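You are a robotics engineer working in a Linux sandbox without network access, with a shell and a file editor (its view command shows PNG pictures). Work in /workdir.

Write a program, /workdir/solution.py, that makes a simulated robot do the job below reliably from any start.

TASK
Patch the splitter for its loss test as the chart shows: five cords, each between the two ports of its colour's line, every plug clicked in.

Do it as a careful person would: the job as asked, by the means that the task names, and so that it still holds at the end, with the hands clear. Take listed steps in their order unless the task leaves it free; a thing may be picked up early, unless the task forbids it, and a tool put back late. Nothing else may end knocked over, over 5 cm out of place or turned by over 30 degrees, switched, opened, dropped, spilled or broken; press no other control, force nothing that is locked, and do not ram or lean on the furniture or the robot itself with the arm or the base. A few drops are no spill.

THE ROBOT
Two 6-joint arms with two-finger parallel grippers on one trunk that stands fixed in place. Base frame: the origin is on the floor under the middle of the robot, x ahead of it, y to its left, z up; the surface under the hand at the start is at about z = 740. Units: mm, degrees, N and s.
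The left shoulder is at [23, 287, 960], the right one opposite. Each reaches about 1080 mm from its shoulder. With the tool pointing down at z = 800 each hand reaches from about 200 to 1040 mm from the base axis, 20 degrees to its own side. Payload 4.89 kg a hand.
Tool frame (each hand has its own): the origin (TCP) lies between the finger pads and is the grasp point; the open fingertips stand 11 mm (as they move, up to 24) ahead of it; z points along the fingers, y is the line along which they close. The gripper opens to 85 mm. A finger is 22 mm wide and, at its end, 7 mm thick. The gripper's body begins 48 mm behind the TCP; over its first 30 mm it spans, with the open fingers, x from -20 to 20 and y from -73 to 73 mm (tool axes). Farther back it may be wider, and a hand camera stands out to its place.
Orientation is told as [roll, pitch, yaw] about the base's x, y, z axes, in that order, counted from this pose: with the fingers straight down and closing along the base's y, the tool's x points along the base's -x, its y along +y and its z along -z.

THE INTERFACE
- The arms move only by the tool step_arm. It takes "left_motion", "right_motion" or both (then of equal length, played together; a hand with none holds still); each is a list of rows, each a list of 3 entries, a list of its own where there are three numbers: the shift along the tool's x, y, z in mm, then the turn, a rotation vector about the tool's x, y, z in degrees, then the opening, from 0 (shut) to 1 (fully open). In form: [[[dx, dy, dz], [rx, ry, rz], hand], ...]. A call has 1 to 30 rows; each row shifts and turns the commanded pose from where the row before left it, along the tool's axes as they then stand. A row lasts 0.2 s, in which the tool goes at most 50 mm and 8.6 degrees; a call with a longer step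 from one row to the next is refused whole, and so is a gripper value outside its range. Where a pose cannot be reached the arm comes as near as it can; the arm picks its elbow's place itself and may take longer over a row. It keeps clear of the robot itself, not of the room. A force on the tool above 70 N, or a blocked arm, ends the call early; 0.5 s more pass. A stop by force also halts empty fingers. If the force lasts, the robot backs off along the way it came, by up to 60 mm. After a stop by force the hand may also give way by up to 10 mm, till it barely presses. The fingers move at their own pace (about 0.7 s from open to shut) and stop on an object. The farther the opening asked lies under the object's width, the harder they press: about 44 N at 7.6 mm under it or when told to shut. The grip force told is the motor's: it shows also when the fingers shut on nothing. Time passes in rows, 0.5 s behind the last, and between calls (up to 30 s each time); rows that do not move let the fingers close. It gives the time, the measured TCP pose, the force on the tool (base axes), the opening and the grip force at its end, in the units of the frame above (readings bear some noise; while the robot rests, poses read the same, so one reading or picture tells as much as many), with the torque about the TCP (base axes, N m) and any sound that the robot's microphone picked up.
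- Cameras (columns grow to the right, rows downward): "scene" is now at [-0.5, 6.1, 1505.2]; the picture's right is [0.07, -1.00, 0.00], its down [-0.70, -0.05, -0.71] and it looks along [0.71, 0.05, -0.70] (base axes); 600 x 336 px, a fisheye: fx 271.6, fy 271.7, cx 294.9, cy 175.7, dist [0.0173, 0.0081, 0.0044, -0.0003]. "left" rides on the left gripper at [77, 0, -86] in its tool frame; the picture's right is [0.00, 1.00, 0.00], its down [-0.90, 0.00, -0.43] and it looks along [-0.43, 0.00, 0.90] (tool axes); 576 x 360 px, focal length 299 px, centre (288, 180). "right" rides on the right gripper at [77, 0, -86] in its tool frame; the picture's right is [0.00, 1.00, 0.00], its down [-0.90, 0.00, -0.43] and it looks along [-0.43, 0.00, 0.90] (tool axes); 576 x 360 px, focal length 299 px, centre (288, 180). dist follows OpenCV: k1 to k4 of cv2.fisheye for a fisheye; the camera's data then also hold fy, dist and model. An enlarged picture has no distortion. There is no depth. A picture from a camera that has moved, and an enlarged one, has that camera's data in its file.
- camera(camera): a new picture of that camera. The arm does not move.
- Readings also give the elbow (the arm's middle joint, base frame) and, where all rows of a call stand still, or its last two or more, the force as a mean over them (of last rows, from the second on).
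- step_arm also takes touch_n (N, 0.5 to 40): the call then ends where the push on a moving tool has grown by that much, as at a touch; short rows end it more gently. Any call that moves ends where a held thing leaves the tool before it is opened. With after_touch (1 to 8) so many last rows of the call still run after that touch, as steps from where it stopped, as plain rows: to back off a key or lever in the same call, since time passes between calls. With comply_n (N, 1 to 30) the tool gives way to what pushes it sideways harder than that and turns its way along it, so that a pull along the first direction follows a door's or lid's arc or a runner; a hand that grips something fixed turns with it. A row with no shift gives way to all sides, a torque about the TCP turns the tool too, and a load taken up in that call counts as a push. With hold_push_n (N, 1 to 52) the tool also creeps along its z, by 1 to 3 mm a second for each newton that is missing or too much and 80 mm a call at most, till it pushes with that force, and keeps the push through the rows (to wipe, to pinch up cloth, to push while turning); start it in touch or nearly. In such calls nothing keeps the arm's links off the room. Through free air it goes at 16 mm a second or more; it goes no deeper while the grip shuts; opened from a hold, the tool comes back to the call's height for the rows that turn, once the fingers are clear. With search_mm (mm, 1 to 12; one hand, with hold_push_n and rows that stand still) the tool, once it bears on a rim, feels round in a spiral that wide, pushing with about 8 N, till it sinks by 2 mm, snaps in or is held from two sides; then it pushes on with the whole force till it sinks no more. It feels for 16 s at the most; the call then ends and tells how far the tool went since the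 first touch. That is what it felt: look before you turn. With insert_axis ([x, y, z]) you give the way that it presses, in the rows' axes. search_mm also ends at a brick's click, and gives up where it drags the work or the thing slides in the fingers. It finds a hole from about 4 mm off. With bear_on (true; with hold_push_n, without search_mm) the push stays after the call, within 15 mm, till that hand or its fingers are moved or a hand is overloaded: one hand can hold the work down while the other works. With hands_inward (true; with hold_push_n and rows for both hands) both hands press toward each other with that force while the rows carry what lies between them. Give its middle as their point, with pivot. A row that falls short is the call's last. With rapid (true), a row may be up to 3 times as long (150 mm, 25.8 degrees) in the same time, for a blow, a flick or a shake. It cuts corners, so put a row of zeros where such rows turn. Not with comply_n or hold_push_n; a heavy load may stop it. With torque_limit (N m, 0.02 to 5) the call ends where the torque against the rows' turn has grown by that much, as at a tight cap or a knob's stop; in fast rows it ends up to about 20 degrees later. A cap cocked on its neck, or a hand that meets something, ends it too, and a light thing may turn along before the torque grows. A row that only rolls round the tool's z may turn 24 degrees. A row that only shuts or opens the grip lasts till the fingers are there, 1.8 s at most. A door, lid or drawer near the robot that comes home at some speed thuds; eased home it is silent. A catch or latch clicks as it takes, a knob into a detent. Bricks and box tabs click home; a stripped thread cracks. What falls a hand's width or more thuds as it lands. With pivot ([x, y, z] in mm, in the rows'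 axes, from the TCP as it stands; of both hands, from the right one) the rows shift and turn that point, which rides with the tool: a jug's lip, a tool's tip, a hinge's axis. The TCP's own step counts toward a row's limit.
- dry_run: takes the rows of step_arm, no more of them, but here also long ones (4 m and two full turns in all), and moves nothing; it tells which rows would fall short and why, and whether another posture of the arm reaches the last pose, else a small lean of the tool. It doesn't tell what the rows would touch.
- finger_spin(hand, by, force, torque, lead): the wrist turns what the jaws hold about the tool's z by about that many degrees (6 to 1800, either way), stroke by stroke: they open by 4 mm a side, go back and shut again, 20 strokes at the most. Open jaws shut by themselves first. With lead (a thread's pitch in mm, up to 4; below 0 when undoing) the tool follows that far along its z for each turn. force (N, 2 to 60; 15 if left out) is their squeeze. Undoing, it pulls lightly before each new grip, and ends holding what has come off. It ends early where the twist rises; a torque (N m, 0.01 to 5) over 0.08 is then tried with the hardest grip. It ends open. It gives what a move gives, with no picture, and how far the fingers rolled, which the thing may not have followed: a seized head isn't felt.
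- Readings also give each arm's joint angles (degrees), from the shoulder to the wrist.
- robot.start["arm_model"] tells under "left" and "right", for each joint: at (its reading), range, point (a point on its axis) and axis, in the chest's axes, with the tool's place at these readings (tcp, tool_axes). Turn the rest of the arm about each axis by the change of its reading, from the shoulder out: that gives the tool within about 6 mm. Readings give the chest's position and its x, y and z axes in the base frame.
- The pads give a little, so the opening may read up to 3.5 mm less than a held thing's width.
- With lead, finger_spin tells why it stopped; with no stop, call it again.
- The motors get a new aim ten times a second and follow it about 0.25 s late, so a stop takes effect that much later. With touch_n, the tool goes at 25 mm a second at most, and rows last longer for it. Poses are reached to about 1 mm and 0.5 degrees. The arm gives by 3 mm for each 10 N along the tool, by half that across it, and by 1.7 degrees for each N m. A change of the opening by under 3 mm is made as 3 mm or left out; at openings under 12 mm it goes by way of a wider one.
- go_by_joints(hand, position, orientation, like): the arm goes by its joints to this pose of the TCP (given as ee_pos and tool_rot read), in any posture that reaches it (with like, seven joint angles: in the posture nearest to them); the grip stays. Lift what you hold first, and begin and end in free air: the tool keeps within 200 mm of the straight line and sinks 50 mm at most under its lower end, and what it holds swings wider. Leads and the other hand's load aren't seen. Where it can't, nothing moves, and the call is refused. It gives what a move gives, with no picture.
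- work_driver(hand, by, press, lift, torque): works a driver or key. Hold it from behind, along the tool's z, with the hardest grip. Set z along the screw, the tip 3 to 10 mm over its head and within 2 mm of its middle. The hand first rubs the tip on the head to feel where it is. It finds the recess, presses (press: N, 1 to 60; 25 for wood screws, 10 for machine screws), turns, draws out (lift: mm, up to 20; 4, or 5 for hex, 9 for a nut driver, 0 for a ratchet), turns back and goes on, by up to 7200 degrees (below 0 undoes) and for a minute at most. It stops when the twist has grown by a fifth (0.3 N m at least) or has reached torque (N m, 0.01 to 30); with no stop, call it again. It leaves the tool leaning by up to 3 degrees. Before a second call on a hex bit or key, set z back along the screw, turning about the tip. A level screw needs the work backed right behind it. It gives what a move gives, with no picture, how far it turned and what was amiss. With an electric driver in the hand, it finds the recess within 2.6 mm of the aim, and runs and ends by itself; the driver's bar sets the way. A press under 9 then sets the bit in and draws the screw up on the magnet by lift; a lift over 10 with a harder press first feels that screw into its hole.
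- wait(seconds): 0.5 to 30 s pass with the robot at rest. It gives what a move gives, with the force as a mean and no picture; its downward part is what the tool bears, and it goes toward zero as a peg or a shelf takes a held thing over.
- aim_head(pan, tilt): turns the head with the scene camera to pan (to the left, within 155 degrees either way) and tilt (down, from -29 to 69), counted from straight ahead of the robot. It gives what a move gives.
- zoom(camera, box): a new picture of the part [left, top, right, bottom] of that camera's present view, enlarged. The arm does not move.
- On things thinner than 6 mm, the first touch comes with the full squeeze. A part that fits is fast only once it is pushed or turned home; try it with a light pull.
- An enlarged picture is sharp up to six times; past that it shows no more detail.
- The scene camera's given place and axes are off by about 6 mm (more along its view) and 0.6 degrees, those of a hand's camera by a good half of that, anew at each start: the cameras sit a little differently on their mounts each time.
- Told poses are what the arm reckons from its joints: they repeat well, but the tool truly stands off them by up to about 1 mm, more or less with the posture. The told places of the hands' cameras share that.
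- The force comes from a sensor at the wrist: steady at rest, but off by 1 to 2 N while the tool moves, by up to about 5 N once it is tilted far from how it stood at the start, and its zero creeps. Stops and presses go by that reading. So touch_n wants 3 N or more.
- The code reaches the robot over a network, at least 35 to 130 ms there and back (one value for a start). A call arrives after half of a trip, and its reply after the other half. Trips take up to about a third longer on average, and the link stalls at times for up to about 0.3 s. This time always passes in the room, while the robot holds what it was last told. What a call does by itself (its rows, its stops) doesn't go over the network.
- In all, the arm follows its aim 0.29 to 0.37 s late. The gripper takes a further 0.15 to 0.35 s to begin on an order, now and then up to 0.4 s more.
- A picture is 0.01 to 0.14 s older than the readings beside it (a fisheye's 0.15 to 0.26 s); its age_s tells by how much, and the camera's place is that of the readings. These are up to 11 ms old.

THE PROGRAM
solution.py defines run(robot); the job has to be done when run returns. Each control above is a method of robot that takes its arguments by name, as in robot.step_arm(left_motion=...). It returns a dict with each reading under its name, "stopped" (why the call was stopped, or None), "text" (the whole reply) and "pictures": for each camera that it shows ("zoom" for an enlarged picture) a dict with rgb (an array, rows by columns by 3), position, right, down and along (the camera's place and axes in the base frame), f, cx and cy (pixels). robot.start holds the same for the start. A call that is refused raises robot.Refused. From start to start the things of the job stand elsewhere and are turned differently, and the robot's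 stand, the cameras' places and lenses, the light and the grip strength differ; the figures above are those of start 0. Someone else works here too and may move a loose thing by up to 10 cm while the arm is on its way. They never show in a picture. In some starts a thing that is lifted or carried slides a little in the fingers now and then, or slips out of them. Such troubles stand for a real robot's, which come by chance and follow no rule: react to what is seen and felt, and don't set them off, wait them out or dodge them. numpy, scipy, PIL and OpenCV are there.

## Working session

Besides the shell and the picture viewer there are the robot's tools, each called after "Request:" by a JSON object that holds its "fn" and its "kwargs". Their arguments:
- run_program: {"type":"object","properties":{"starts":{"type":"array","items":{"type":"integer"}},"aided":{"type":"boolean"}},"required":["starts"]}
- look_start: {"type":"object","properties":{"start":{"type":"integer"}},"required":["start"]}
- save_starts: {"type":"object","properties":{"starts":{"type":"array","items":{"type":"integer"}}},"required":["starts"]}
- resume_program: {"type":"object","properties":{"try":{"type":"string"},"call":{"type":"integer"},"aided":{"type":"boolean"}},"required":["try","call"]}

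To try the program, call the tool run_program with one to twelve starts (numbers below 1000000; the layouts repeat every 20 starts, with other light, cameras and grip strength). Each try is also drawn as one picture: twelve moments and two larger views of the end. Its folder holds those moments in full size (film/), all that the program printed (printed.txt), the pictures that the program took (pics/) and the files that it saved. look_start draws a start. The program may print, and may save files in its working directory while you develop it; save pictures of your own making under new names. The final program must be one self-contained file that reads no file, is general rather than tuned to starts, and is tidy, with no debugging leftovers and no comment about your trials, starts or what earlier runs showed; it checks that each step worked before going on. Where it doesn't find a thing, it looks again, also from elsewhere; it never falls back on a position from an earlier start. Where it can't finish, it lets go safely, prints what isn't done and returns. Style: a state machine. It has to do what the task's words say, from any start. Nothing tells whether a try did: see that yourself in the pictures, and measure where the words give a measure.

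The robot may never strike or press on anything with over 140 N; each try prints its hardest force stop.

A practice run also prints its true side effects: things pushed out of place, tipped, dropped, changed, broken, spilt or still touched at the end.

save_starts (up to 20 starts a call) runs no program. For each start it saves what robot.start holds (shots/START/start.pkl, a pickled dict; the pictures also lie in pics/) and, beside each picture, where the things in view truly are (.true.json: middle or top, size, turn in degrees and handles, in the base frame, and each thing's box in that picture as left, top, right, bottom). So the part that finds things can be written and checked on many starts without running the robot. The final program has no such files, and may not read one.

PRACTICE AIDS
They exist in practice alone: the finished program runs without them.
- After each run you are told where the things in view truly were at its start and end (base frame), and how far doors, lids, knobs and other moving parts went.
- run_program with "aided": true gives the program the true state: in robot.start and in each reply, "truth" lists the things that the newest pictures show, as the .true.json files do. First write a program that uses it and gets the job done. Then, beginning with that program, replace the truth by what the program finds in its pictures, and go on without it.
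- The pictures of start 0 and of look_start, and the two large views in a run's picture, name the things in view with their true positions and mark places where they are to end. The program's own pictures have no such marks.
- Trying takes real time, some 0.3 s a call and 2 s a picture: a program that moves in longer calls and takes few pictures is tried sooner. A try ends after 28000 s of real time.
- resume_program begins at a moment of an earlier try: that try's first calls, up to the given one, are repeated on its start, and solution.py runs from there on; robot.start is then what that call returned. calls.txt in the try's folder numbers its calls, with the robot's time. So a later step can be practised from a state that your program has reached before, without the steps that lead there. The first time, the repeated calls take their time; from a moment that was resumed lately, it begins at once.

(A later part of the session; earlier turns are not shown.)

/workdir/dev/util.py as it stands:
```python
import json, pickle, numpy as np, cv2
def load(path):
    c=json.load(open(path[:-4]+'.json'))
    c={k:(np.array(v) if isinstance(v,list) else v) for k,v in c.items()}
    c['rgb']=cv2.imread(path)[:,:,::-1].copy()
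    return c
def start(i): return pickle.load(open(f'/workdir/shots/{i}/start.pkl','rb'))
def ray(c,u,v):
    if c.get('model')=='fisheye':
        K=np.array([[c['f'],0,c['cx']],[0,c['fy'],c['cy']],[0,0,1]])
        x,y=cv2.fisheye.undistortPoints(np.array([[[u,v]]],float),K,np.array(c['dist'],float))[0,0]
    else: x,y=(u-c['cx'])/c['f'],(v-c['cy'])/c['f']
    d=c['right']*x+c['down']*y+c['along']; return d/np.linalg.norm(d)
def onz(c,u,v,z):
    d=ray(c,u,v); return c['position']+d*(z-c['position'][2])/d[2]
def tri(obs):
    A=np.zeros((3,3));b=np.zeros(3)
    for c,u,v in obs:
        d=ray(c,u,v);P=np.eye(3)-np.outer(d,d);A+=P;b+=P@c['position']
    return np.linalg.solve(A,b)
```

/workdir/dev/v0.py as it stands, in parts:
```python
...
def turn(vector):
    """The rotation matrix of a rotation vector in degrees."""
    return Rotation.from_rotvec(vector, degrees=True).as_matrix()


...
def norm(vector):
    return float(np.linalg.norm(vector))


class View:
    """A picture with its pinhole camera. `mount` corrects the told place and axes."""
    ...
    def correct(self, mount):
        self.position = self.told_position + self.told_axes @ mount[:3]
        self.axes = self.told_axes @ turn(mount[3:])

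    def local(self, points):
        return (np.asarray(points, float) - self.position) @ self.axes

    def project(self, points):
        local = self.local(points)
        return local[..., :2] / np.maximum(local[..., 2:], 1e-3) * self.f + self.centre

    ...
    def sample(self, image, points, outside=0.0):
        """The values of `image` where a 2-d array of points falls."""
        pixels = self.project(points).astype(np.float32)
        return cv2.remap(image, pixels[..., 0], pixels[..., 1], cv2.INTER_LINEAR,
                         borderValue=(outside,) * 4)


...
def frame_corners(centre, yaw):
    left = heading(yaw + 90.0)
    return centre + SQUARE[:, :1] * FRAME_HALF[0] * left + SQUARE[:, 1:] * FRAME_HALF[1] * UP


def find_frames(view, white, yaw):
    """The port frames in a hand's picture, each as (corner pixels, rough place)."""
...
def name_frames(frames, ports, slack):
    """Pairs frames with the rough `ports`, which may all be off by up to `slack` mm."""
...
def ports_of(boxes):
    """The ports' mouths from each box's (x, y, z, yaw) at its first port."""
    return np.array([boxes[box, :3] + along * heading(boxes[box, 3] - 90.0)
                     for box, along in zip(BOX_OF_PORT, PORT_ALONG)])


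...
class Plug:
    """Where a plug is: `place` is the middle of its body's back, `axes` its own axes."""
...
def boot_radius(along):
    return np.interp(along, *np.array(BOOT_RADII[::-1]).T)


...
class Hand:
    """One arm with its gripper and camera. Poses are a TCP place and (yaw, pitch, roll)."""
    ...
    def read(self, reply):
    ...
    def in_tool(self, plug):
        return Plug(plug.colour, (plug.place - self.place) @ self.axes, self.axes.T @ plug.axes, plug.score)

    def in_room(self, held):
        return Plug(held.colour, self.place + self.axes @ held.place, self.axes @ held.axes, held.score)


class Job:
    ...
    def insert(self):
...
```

View /workdir/v/a.png

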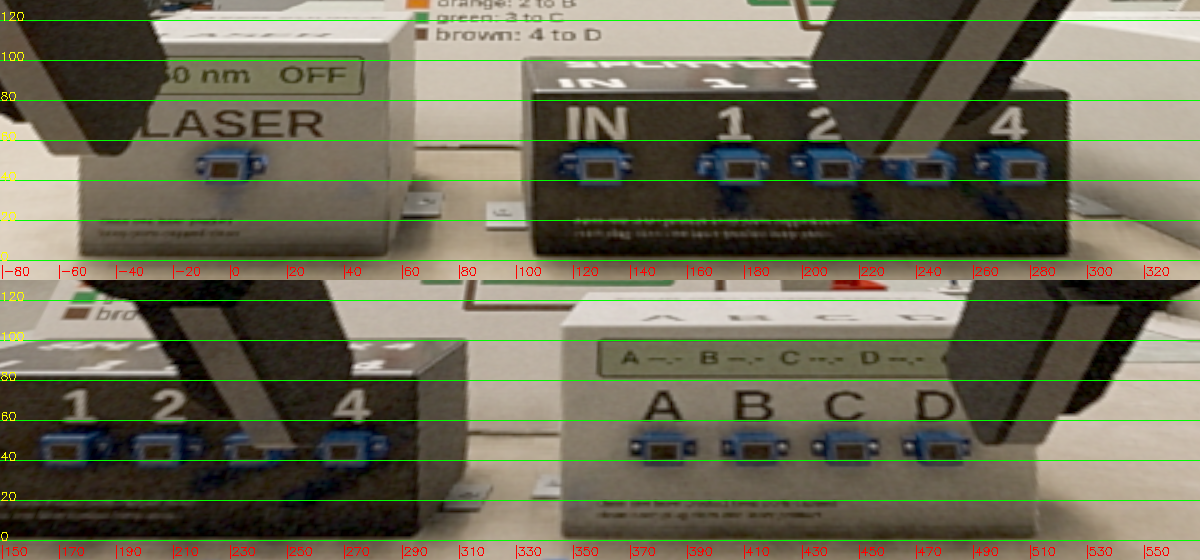

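```bash
cd /workdir && cat > dev/held.py <<'EOF'
from scipy.optimize import minimize

def held_edges():
    """Stretches of a held plug's outline that the hand's camera sees, as (points, runs across)."""
    def line(start, end, count=9):
        return np.linspace(start, end, count)
    top, rear = BODY_HALF[1], BODY_LENGTH - NOSE_LENGTH
    edges = [(line((0.0, -4.0, top), (0.0, 4.0, top)), True),
             (line((BODY_LENGTH, -3.5, top), (BODY_LENGTH, 3.5, top)), True),
             (line((-BOOT_LENGTH, -1.2, 1.9), (-BOOT_LENGTH, 1.2, 1.9)), True)]
    for side in (-1.0, 1.0):
        along = np.linspace(-23.0, -13.0, 9)
        edges += [(line((1.0, side * BODY_HALF[0], top), (rear - 1.0, side * BODY_HALF[0], top)), False),
                  (line((rear + 1.0, side * NOSE_HALF[0], top), (BODY_LENGTH - 0.5, side * NOSE_HALF[0], top)), False),
                  (np.c_[along, side * boot_radius(along), np.zeros(9)], False)]
    return np.array([points for points, _ in edges]), np.array([across for _, across in edges])


def fit_held(view, guess, slack):
    points, across = held_edges()
    tone = np.sqrt(view.rgb)

    def strengths(blur):
        smooth = cv2.GaussianBlur(tone, (0, 0), blur)
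        return [np.linalg.norm(np.gradient(smooth, axis=axis), axis=2).astype(np.float32) * blur for axis in (0, 1)]

    def score(poses, maps):
        poses = np.atleast_2d(poses)
        turned = np.einsum("nij,epj->nepi", turn(poses[:, 3:] * [0.0, 1.0, 0.0]), points)
        shown = guess.place + (turned + poses[:, None, None, :3]) @ guess.axes.T
        shown = shown.reshape(len(poses), -1, 3)
        seen = np.where(across[:, None], *(view.sample(m, shown).reshape(len(poses), *points.shape[:2]) for m in maps))
        return np.sqrt(seen.mean(2) + 0.02).sum(1) - 0.1 * ((poses / slack) ** 2).sum(1), seen.mean(2)

    rng = np.random.default_rng(0)
    poses = rng.uniform(-1, 1, (20000, 4)) * slack
    spread = np.array([0.8, 0.3, 0.8, 2.0])
    for blur, keep in ((3.0, 300), (2.0, 150), (1.2, 60), (1.0, 20), (1.0, 5), (1.0, 1)):
        maps = strengths(blur)
        best = poses[np.argsort(-score(poses, maps)[0])[:keep]]
        poses = np.vstack([best, np.repeat(best, 9000 // keep, 0) + rng.normal(0, 1, (9000 // keep * keep, 4)) * spread])
        spread = spread * 0.55
    x = best[0]
    return Plug(guess.colour, guess.place + guess.axes @ x[:3], guess.axes @ turn([0.0, x[3], 0.0])), x, score(x, maps)
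EOF
cat > dev/theld.py <<'EOF'
import sys,glob,time; sys.path.insert(0,'dev')
from util import *
exec(''.join(open(f).read() for f in sorted(glob.glob('src/[a-e]_*.py')))+open('dev/held.py').read())
class R: start=start(0)
H={s:Hand(R,s) for s in ('left','right')}
M=dict(left=np.array([0.97,1.25,10.32,.21,-.37,.12]),right=np.array([-1.36,-1.03,-8,0.03,-.08,.1]))
ims=[]
for n,side,x,z in ((65,'right',.3,21.55),(67,'right',.3,21.55),(103,'right',2.1,24.15),(106,'right',2.1,24.15),(133,'left',1.4,21.65),(136,'left',1.4,21.65),(160,'left',.3,21.55),(162,'left',.3,21.55),(189,'right',1.6,24.15),(192,'right',1.6,24.15),(217,'right',1.7,21.75),(219,'right',1.7,21.75)):
    v=View(load(f'runs/009_start0/pics/{n:03d}_zoom.png'),M[side]); h=H[side]
    h.axes=v.told_axes@h.camera_axes.T; h.place=v.told_position-h.axes@h.camera_place
    g=h.in_room(Plug('x',[x,0,z],TOOL_DOWN))
    t=time.time(); p,d,(s,e)=fit_held(v,g,np.array([7,1.2,6,25.]))
    print(n,d.round(2),'nose dz',round((p.at(24)-g.at(24))[2],2),s.round(2),e.round(2)[0],round(time.time()-t,2))
    im=cv2.resize((255*(v.rgb[:,188:388,::-1]/255)**.7).astype(np.uint8),None,fx=1.3,fy=1.3)
    for u,w in v.project(p.place+held_edges()[0].reshape(-1,3)@p.axes.T): cv2.circle(im,(int((u-188+.5)*1.3),int((w+.5)*1.3)),1,(0,0,255),-1)
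    ims.append(im)
cv2.imwrite('v/a.png',np.vstack([np.hstack(ims[:6]),np.hstack(ims[6:])]))
EOF
python3 dev/theld.py
```

```text
65 [-4.11  0.48  4.81  4.87] nose dz 2.77 [10.04] [2.67 1.27 1.44 1.07 2.16 1.13 0.31 2.32 0.2 ] 1.09
67 [ 1.12  0.36 -2.04  0.9 ] nose dz -2.42 [12.4] [2.98 2.98 0.11 0.9  4.04 3.01 0.78 1.85 2.6 ] 1.01
103 [ 1.37  0.34 -2.8  -1.05] nose dz -2.36 [9.26] [0.63 1.64 1.32 0.7  1.81 1.01 0.4  0.93 1.44] 0.97
106 [-1.15  0.4   1.19  1.73] nose dz 0.46 [12.14] [1.6  3.7  1.22 0.8  2.75 3.2  0.33 2.84 1.4 ] 0.94
133 [-2.42 -0.64  4.17  3.37] nose dz 2.76 [10.16] [1.77 1.48 0.81 0.33 1.31 1.88 0.38 3.82 1.1 ] 0.91
136 [ 0.98 -0.8  -0.8  -1.49] nose dz -0.17 [11.72] [1.5  4.29 0.98 0.45 2.05 1.94 0.24 3.69 2.23] 1.02
160 [-2.39 -0.59  4.54  3.79] nose dz 2.95 [10.27] [2.33 1.44 0.73 0.59 1.09 2.09 0.34 3.72 0.88] 1.01
162 [ 2.68 -0.81 -2.61 -2.21] nose dz -1.67 [10.82] [1.5  2.3  1.3  0.99 0.91 1.73 0.34 2.99 1.86] 1.02
189 [-2.7   0.39  2.1  -0.21] nose dz 2.19 [10.59] [2.87 0.6  1.21 1.25 3.75 1.22 0.39 2.19 0.5 ] 1.0
192 [  1.37   0.34  -2.07 -15.78] nose dz 4.45 [11.89] [1.68 2.42 1.07 0.99 1.65 3.64 0.33 2.24 3.04] 1.06
217 [-3.78  0.4   4.83  4.88] nose dz 2.77 [10.57] [3.45 0.67 1.16 1.09 4.08 1.22 0.33 2.67 0.21] 0.94
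219 [-1.86  0.43  2.13  2.59] nose dz 1.04 [12.77] [1.78 4.03 1.46 1.   4.02 3.33 0.28 4.98 0.33] 0.97
```

View /workdir/v/a.png

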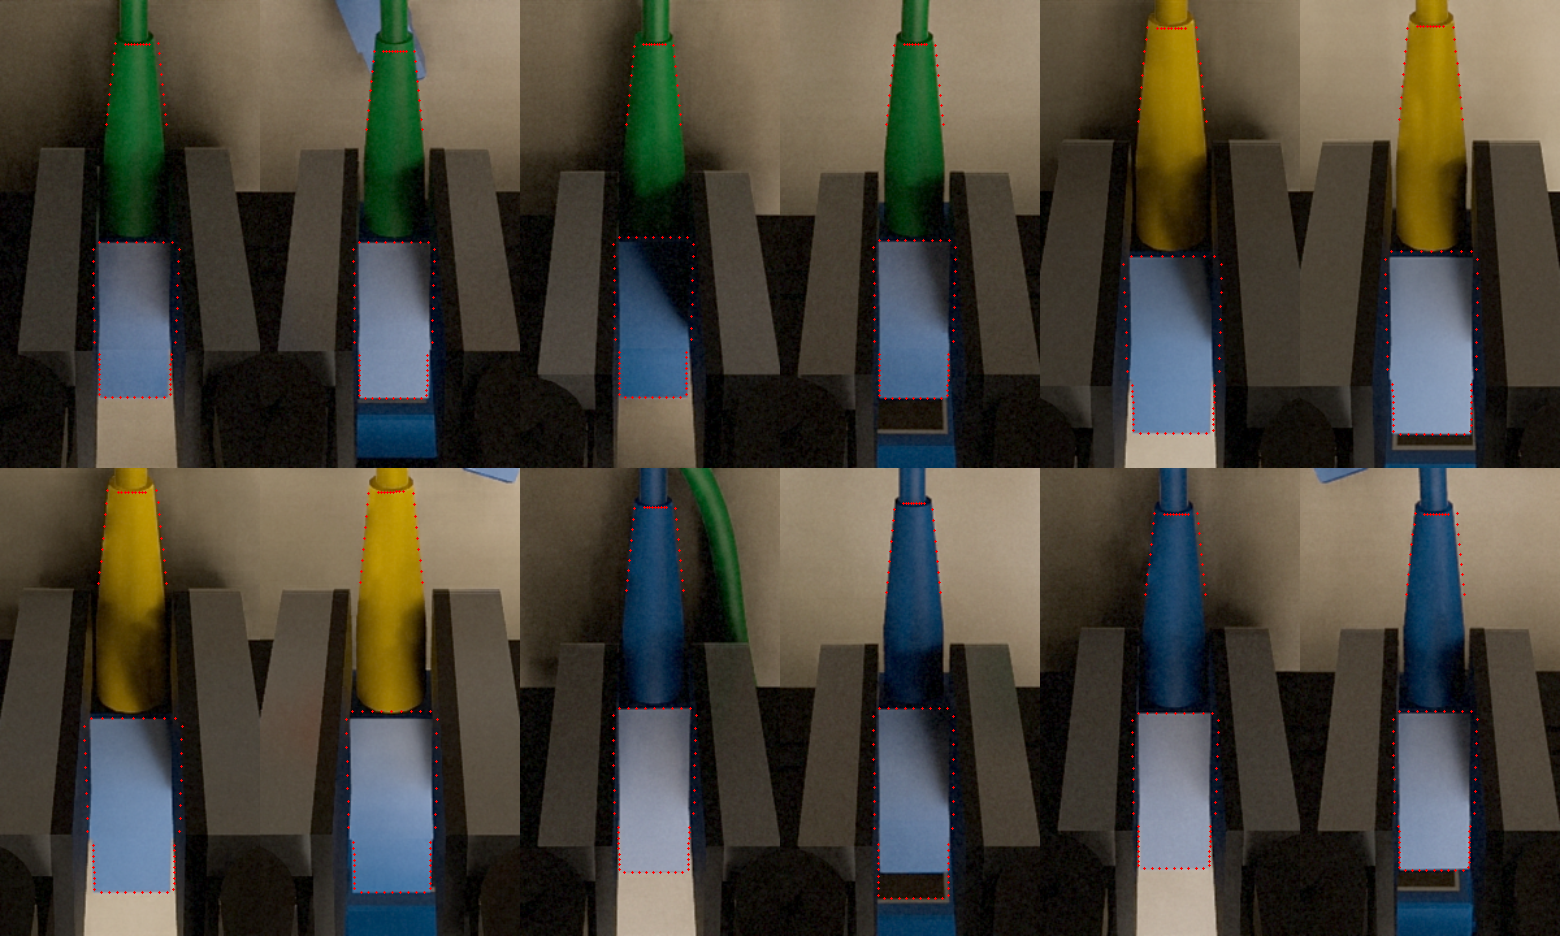

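```bash
cd /workdir && cat > dev/tdim.py <<'EOF'
import sys,glob,time; sys.path.insert(0,'dev')
from util import *
exec(''.join(open(f).read() for f in sorted(glob.glob('src/[a-e]_*.py'))))
class R: start=start(0)
H={s:Hand(R,s) for s in ('left','right')}
M=dict(left=np.array([0.97,1.25,10.32,.21,-.37,.12]),right=np.array([-1.36,-1.03,-8,0.03,-.08,.1]))
def edge(v,g,pts,t):
    tone=cv2.GaussianBlur(v.rgb,(0,0),0.7)
    val=v.sample(tone,g.place+pts@g.axes.T).mean(0)
    d=np.linalg.norm(ndimage.gaussian_filter1d(val,4,axis=0,order=1),axis=1); return t[d.argmax()]
for n,side,x,z in ((65,'right',.3,21.55),(67,'right',.3,21.55),(103,'right',2.1,24.15),(106,'right',2.1,24.15),(133,'left',1.4,21.65),(136,'left',1.4,21.65),(160,'left',.3,21.55),(162,'left',.3,21.55),(189,'right',1.6,24.15),(192,'right',1.6,24.15),(217,'right',1.7,21.75),(219,'right',1.7,21.75)):
    v=View(load(f'runs/009_start0/pics/{n:03d}_zoom.png'),M[side]); h=H[side]
    h.axes=v.told_axes@h.camera_axes.T; h.place=v.told_position-h.axes@h.camera_place
    y0=0.4 if side=='right' else -0.75
    g=h.in_room(Plug('x',[x,y0,z],TOOL_DOWN))
    out=[]
    for x0,zz,w in ((0,3.85,3.5),(24,3.85,3),(-24,2.0,0.8)):
        t=np.arange(x0-2.5,x0+2.5,0.02); Y,T=np.meshgrid(np.linspace(-w,w,9),t,indexing='ij')
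        out.append(edge(v,g,np.stack([T,Y,0*T+zz],-1),t))
    s=f'{n} rear {out[0]:.2f} body {out[1]-out[0]:.2f} boot {out[0]-out[2]:.2f}'
    for a,b,zz,r in ((1,5,3.85,4.3),(9,14,3.85,4.3),(18,23,3.85,4.1),(-23,-21,0,2.3),(-15,-13,0,3.05),(-28,-26,0,1.5)):
        e=[]
        for sg in (-1,1):
            t=np.arange(r-.7,r+.7,0.02); X,T=np.meshgrid(np.linspace(a,b,9)+out[0],t,indexing='ij')
            e.append(edge(v,g,np.stack([X,sg*T,0*T+zz],-1),t))
        s+=f' | {e[0]+e[1]:.2f} {(e[1]-e[0])/2:+.2f}'
    print(s)
EOF
python3 dev/tdim.py
```

```text
65 rear -0.24 body 23.04 boot 24.30 | 8.20 -0.02 | 8.26 +0.03 | 8.92 +0.18 | 4.50 -0.13 | 6.06 -0.04 | 3.02 -0.21
67 rear -0.24 body 23.06 boot 24.32 | 8.24 -0.02 | 8.28 +0.02 | 8.44 +0.04 | 4.48 -0.12 | 5.94 -0.08 | 2.86 -0.17
103 rear -0.70 body 23.92 boot 23.60 | 8.32 +0.00 | 8.16 -0.02 | 8.80 +0.16 | 4.36 -0.12 | 5.86 -0.12 | 2.84 +0.10
106 rear 0.02 body 23.28 boot 24.30 | 8.24 -0.04 | 8.22 +0.01 | 8.44 +0.00 | 4.48 -0.06 | 5.96 -0.05 | 2.90 -0.03
133 rear 1.00 body 23.46 boot 27.42 | 8.40 -0.06 | 8.46 -0.11 | 8.84 +0.06 | 4.72 +0.02 | 6.22 -0.02 | 2.58 +0.29
136 rear 0.98 body 23.60 boot 27.40 | 8.32 -0.10 | 8.50 -0.11 | 8.56 -0.14 | 4.68 +0.02 | 6.14 +0.00 | 2.98 +0.07
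160 rear 1.44 body 23.32 boot 27.10 | 8.18 -0.15 | 8.56 -0.12 | 8.86 +0.09 | 4.72 +0.00 | 6.18 -0.02 | 3.08 -0.02
162 rear 1.42 body 23.42 boot 27.10 | 8.26 -0.11 | 8.56 -0.12 | 8.52 -0.14 | 4.64 +0.00 | 6.12 -0.03 | 2.92 +0.08
189 rear -1.18 body 24.40 boot 24.68 | 8.26 -0.03 | 8.28 +0.02 | 8.84 +0.10 | 4.56 -0.20 | 6.02 -0.14 | 3.04 -0.14
192 rear -1.10 body 24.30 boot 24.78 | 8.20 -0.06 | 8.24 +0.00 | 8.56 +0.08 | 4.48 -0.20 | 5.92 -0.15 | 2.88 -0.34
217 rear 0.04 body 23.04 boot 24.26 | 8.24 +0.00 | 8.24 +0.02 | 8.92 +0.14 | 4.52 -0.14 | 6.02 -0.10 | 2.94 -0.27
219 rear 0.04 body 23.10 boot 24.30 | 8.22 -0.01 | 8.24 +0.02 | 8.44 +0.08 | 4.48 -0.14 | 5.96 -0.11 | 2.88 -0.24
```

```bash
cd /workdir && cat > dev/tbun.py <<'EOF'
import sys,glob,time,pickle; sys.path.insert(0,'dev')
from util import *
exec(''.join(open(f).read() for f in sorted(glob.glob('src/[a-e]_*.py'))))
st=pickle.load(open('runs/009_start0/state_0040.pkl','rb'))
for k,(side,ns) in enumerate((('left',(12,14,17,20,22,25,29)),('right',(31,34,37,40,42,45,47)))):
  pass
fs=sorted(glob.glob('runs/009_start0/pics/*zoom.png'))
fs=[f for f in fs if load(f)['rgb'].shape[0]==360][:15]
for k,files in enumerate((fs[:7],fs[7:])):
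    mount,white,_=st['hands'][k]
    S=[]
    for i,f in enumerate(files):
        v=View(load(f),mount); v.f0=v.f
        pairs=name_frames(find_frames(v,white,0),st['ports'],14)
        S.append((v,0.3 if i<4 else 0.12,pairs))
    rough=np.c_[st['ports'][[0,1,6]],np.zeros(3)]
    for fsig,hsig in ((1e-5,1e-5),(0.03,1e-5),(1e-5,0.05),(0.03,0.05)):
        def errors(x):
            m,boxes,nudges=x[:6],x[6:18].reshape(3,4),x[21:].reshape(-1,3); ports=ports_of(boxes); parts=[]
            for (v,_,pairs),nd in zip(S,nudges):
                v.correct(m); v.f=v.f0*(1+x[18]*fsig)
                for port,c in pairs:
                    mod=frame_corners(ports[port]+nd,boxes[BOX_OF_PORT[port],3]); mid=mod.mean(0); mod=mid+(mod-mid)*[1,1+x[19]*hsig,1+x[20]*hsig]
                    parts.append(((v.project(mod)-c)*v.local(mod)[:,2:]/v.f).ravel())
            return np.concatenate(parts)
        def cost(x):
            e=errors(x)/0.1; sl=np.array([s for _,s,_ in S])[:,None]
            return np.concatenate([e/(1+(e/3)**2)**.25,x[:6]/[3.5,3.5,9,.35,.35,.35],((x[6:18].reshape(3,4)-rough)/[30,30,10,3]).ravel(),x[18:21],(x[21:].reshape(-1,3)/sl).ravel()])
        r=least_squares(cost,np.concatenate([np.zeros(6),rough.ravel(),np.zeros(3+3*len(S))]))
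        x=r.x; cov=np.linalg.inv(r.jac.T@r.jac)
        print(k,'cost',round(2*r.cost,1),'mount',x[:6].round(2),'sd',np.sqrt(np.diag(cov))[2].round(2),'f',round(x[18]*fsig,4),'size',(x[19:21]*hsig).round(3),x[6:18].reshape(3,4)[[0,1] if k==0 else [1,2],:3].round(1).tolist(),'nudge',np.abs(x[21:]).max().round(2))
EOF
python3 dev/tbun.py
```

```text
0 cost 18.0 mount [ 0.97  1.25 10.32  0.21 -0.38  0.12] sd 0.38 f -0.0 size [-0. -0.] [[845.8, 148.9, 787.8], [845.3, 20.7, 788.6]] nudge 0.28
0 cost 17.9 mount [ 0.97  1.16 10.54  0.21 -0.37  0.12] sd 0.82 f -0.0011 size [-0. -0.] [[845.7, 148.9, 787.7], [845.2, 20.7, 788.5]] nudge 0.26
0 cost 12.8 mount [ 0.97  1.28 10.33  0.2  -0.38  0.12] sd 0.38 f -0.0 size [-0.005 -0.001] [[845.3, 148.9, 788.2], [845.3, 20.7, 788.6]] nudge 0.29
0 cost 12.7 mount [ 0.97  1.17 10.61  0.21 -0.37  0.12] sd 0.82 f -0.0014 size [-0.005 -0.001] [[845.2, 148.9, 788.1], [845.2, 20.7, 788.5]] nudge 0.26
1 cost 37.3 mount [-1.36 -1.02 -8.01  0.03 -0.08  0.1 ] sd 0.36 f -0.0 size [-0. -0.] [[847.8, 21.8, 786.8], [847.7, -232.0, 786.7]] nudge 0.29
1 cost 37.3 mount [-1.36 -1.03 -7.99  0.03 -0.08  0.1 ] sd 0.97 f -0.0001 size [-0. -0.] [[847.8, 21.8, 786.7], [847.7, -232.0, 786.7]] nudge 0.29
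1 cost 29.1 mount [-1.36 -0.99 -8.02  0.02 -0.08  0.1 ] sd 0.36 f -0.0 size [-0.005 -0.001] [[847.8, 21.8, 786.8], [847.7, -232.0, 786.8]] nudge 0.29
1 cost 29.1 mount [-1.37 -1.03 -7.94  0.02 -0.08  0.1 ] sd 1.0 f -0.0004 size [-0.005 -0.001] [[847.8, 21.8, 786.8], [847.6, -232.0, 786.7]] nudge 0.29
```

```bash
cd /workdir && cat > dev/held.py <<'EOF'
TOP_FACE = (23.2, 4.17)          # length and half width of the body's flat top


def top_face_points(plug):
    """The middles of the top face's rear, nose, right and left edges."""
    length, half = TOP_FACE
    return plug.place + np.array([[0.0, 0.0, BODY_HALF[1]], [length, 0.0, BODY_HALF[1]],
                                  [0.45 * length, -half, BODY_HALF[1]], [0.45 * length, half, BODY_HALF[1]]]) @ plug.axes.T


def find_top_face(view, guess):
    """Pixels on the four edges of a held plug's top face, as in `top_face_points`; or None."""
    along, aside = np.arange(-12.0, 42.0, 0.04), np.arange(-7.0, 7.0, 0.02)

    def points(along, aside):
        return (guess.place + BODY_HALF[1] * guess.axes[:, 2] + np.multiply.outer(along, guess.axes[:, 0])
                + np.multiply.outer(aside, guess.axes[:, 1]))

    strip = view.sample(view.rgb, points(along[:, None], aside[None]))
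    profile = strip[:, np.abs(aside) < 2.8].mean(1)
    slope = ndimage.gaussian_filter1d(np.sqrt(profile), 6.0, axis=0, order=1) * 15.0
    rise, change = slope[:, 2], np.linalg.norm(slope, axis=1)
    edges = np.flatnonzero((change == ndimage.maximum_filter1d(change, 25)) & (change > 0.25))
    best, best_score = None, 0.0
    for rear in edges[(along[edges] < 12.0) & (rise[edges] > 0.0)]:
        for nose in edges[np.abs(along[edges] - along[rear] - 22.0) < 9.0]:
            score = min(rise[rear], change[nose]) + 0.2 * rise[rear] - change[rear + 25:nose - 25].max()
            if score > best_score:
                best, best_score = (rear, nose), score
    if best is None:
        return None
    rear, nose = best
    section = strip[(3 * rear + nose) // 4:(7 * rear + 13 * nose) // 20, :, 2].mean(0)
    across = ndimage.gaussian_filter1d(section, 8.0, order=1)
    right, left = np.argmax(across * (aside < -2.0)), np.argmin(across * (aside > 2.0))
    middle, waist = (aside[right] + aside[left]) / 2.0, 0.55 * along[rear] + 0.45 * along[nose]
    print('   ', along[rear].round(2), (along[nose]-along[rear]).round(2), (aside[left]-aside[right]).round(2), middle.round(2), round(best_score,2))
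    return view.project(points(np.array([along[rear], along[nose], waist, waist]),
                               np.array([middle, middle, aside[right], aside[left]])))


def fit_held(view, guess, pixels, slack, noise, bias=0.0):
    def posed(x):
        return Plug(guess.colour, guess.place + guess.axes @ x[:3], guess.axes @ turn([0.0, x[3], 0.0]))

    def measures(shown):
        return np.array([shown[0, 1], shown[1, 1] - shown[0, 1], shown[2, 0] - shown[3, 0], shown[2:, 0].mean()])

    per_mm = view.f / view.local(guess.place)[2]
    def misfit(x):
        return (measures(pixels) - measures(view.project(top_face_points(posed(x))))) / per_mm

    x = least_squares(lambda x: np.concatenate([(misfit(x) - bias) / noise, x / slack]), np.zeros(4)).x
    return posed(x), misfit(x), x
EOF
cat > dev/theld.py <<'EOF'
import sys,glob,time; sys.path.insert(0,'dev')
from util import *
exec(''.join(open(f).read() for f in sorted(glob.glob('src/[a-e]_*.py')))+open('dev/held.py').read())
class R: start=start(0)
H={s:Hand(R,s) for s in ('left','right')}
M=dict(left=np.array([0.97,1.25,10.32,.21,-.37,.12]),right=np.array([-1.36,-1.03,-8,0.03,-.08,.1]))
for n,m,side,x,z in ((65,67,'right',.3,21.55),(103,106,'right',2.1,24.15),(133,136,'left',1.4,21.65),(160,162,'left',.3,21.55),(189,192,'right',1.6,24.15),(217,219,'right',1.7,21.75)):
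    held=Plug('x',[x,0,z],TOOL_DOWN); h=H[side]
    for k in (n,m):
        v=View(load(f'runs/009_start0/pics/{k:03d}_zoom.png'),M[side])
        h.axes=v.told_axes@h.camera_axes.T; h.place=v.told_position-h.axes@h.camera_place
        g=h.in_room(held); px=find_top_face(v,g)
        if px is None: print(k,None); continue
        if k==n: p,bias,d=fit_held(v,g,px,np.array([3,1,.3,3]),np.array([.1,.4,.3,.05]))
        else: p,b2,d=fit_held(v,g,px,np.array([2,.5,2,10]),np.array([.05,.12,.05,.05]),bias)
        held=h.in_tool(p); print(k,d.round(2),'nose',held.at(24).round(2),bias.round(2))
EOF
python3 dev/theld.py
```

```text
    -0.32 23.12 8.28 0.42 4.13
65 [-0.33  0.42 -0.01  0.17] nose [-23.37   0.42  21.63] [-0.   -0.01  0.06  0.  ]
    -0.0 23.24 8.32 -0.0 5.03
67 [-0.31 -0.01  0.42  0.09] nose [-23.06   0.41  21.25] [-0.   -0.01  0.06  0.  ]
    -0.72 23.88 8.28 0.42 1.11
103 [-0.62  0.41 -0.   -1.5 ] nose [-21.28   0.41  23.52] [-0.    0.1   0.08  0.  ]
    0.68 22.88 8.26 -0.01 4.17
106 [ 0.39 -0.01  0.29  1.45] nose [-21.67   0.4   23.84] [-0.    0.1   0.08  0.  ]
    1.0 23.48 8.48 -0.84 2.14
133 [ 1.02 -0.84  0.02 -0.57] nose [-23.62  -0.84  21.39] [ 0.    0.03 -0.13 -0.  ]
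    -0.04 23.44 8.48 -0.02 5.46
136 [-0.04 -0.02  0.04 -0.47] nose [-23.57  -0.86  21.15] [ 0.    0.03 -0.13 -0.  ]
    1.4 23.36 8.54 -0.85 4.36
160 [ 1.4  -0.85  0.03 -0.33] nose [-25.09  -0.85  21.38] [ 0.    0.01 -0.19 -0.  ]
    -0.0 23.32 8.52 -0.02 6.98
162 [ 0.15 -0.02 -0.16 -0.35] nose [-25.24  -0.87  21.4 ] [ 0.    0.01 -0.19 -0.  ]
    -1.2 24.48 8.3 0.41 2.31
189 [-1.01  0.4   0.01 -2.84] nose [-21.36   0.4   22.96] [0.   0.2  0.08 0.  ]
    0.04 23.4 8.24 -0.0 3.42
192 [ 0.17  0.   -0.22  0.03] nose [-21.55   0.4   23.18] [0.   0.2  0.08 0.  ]
    -0.0 23.08 8.28 0.42 2.74
217 [-0.01  0.42 -0.    0.27] nose [-22.29   0.42  21.87] [-0.   -0.01  0.06  0.  ]
    -0.0 23.28 8.28 -0.0 4.68
219 [ 0.09 -0.   -0.09 -0.31] nose [-22.38   0.41  21.83] [-0.   -0.01  0.06  0.  ]
```

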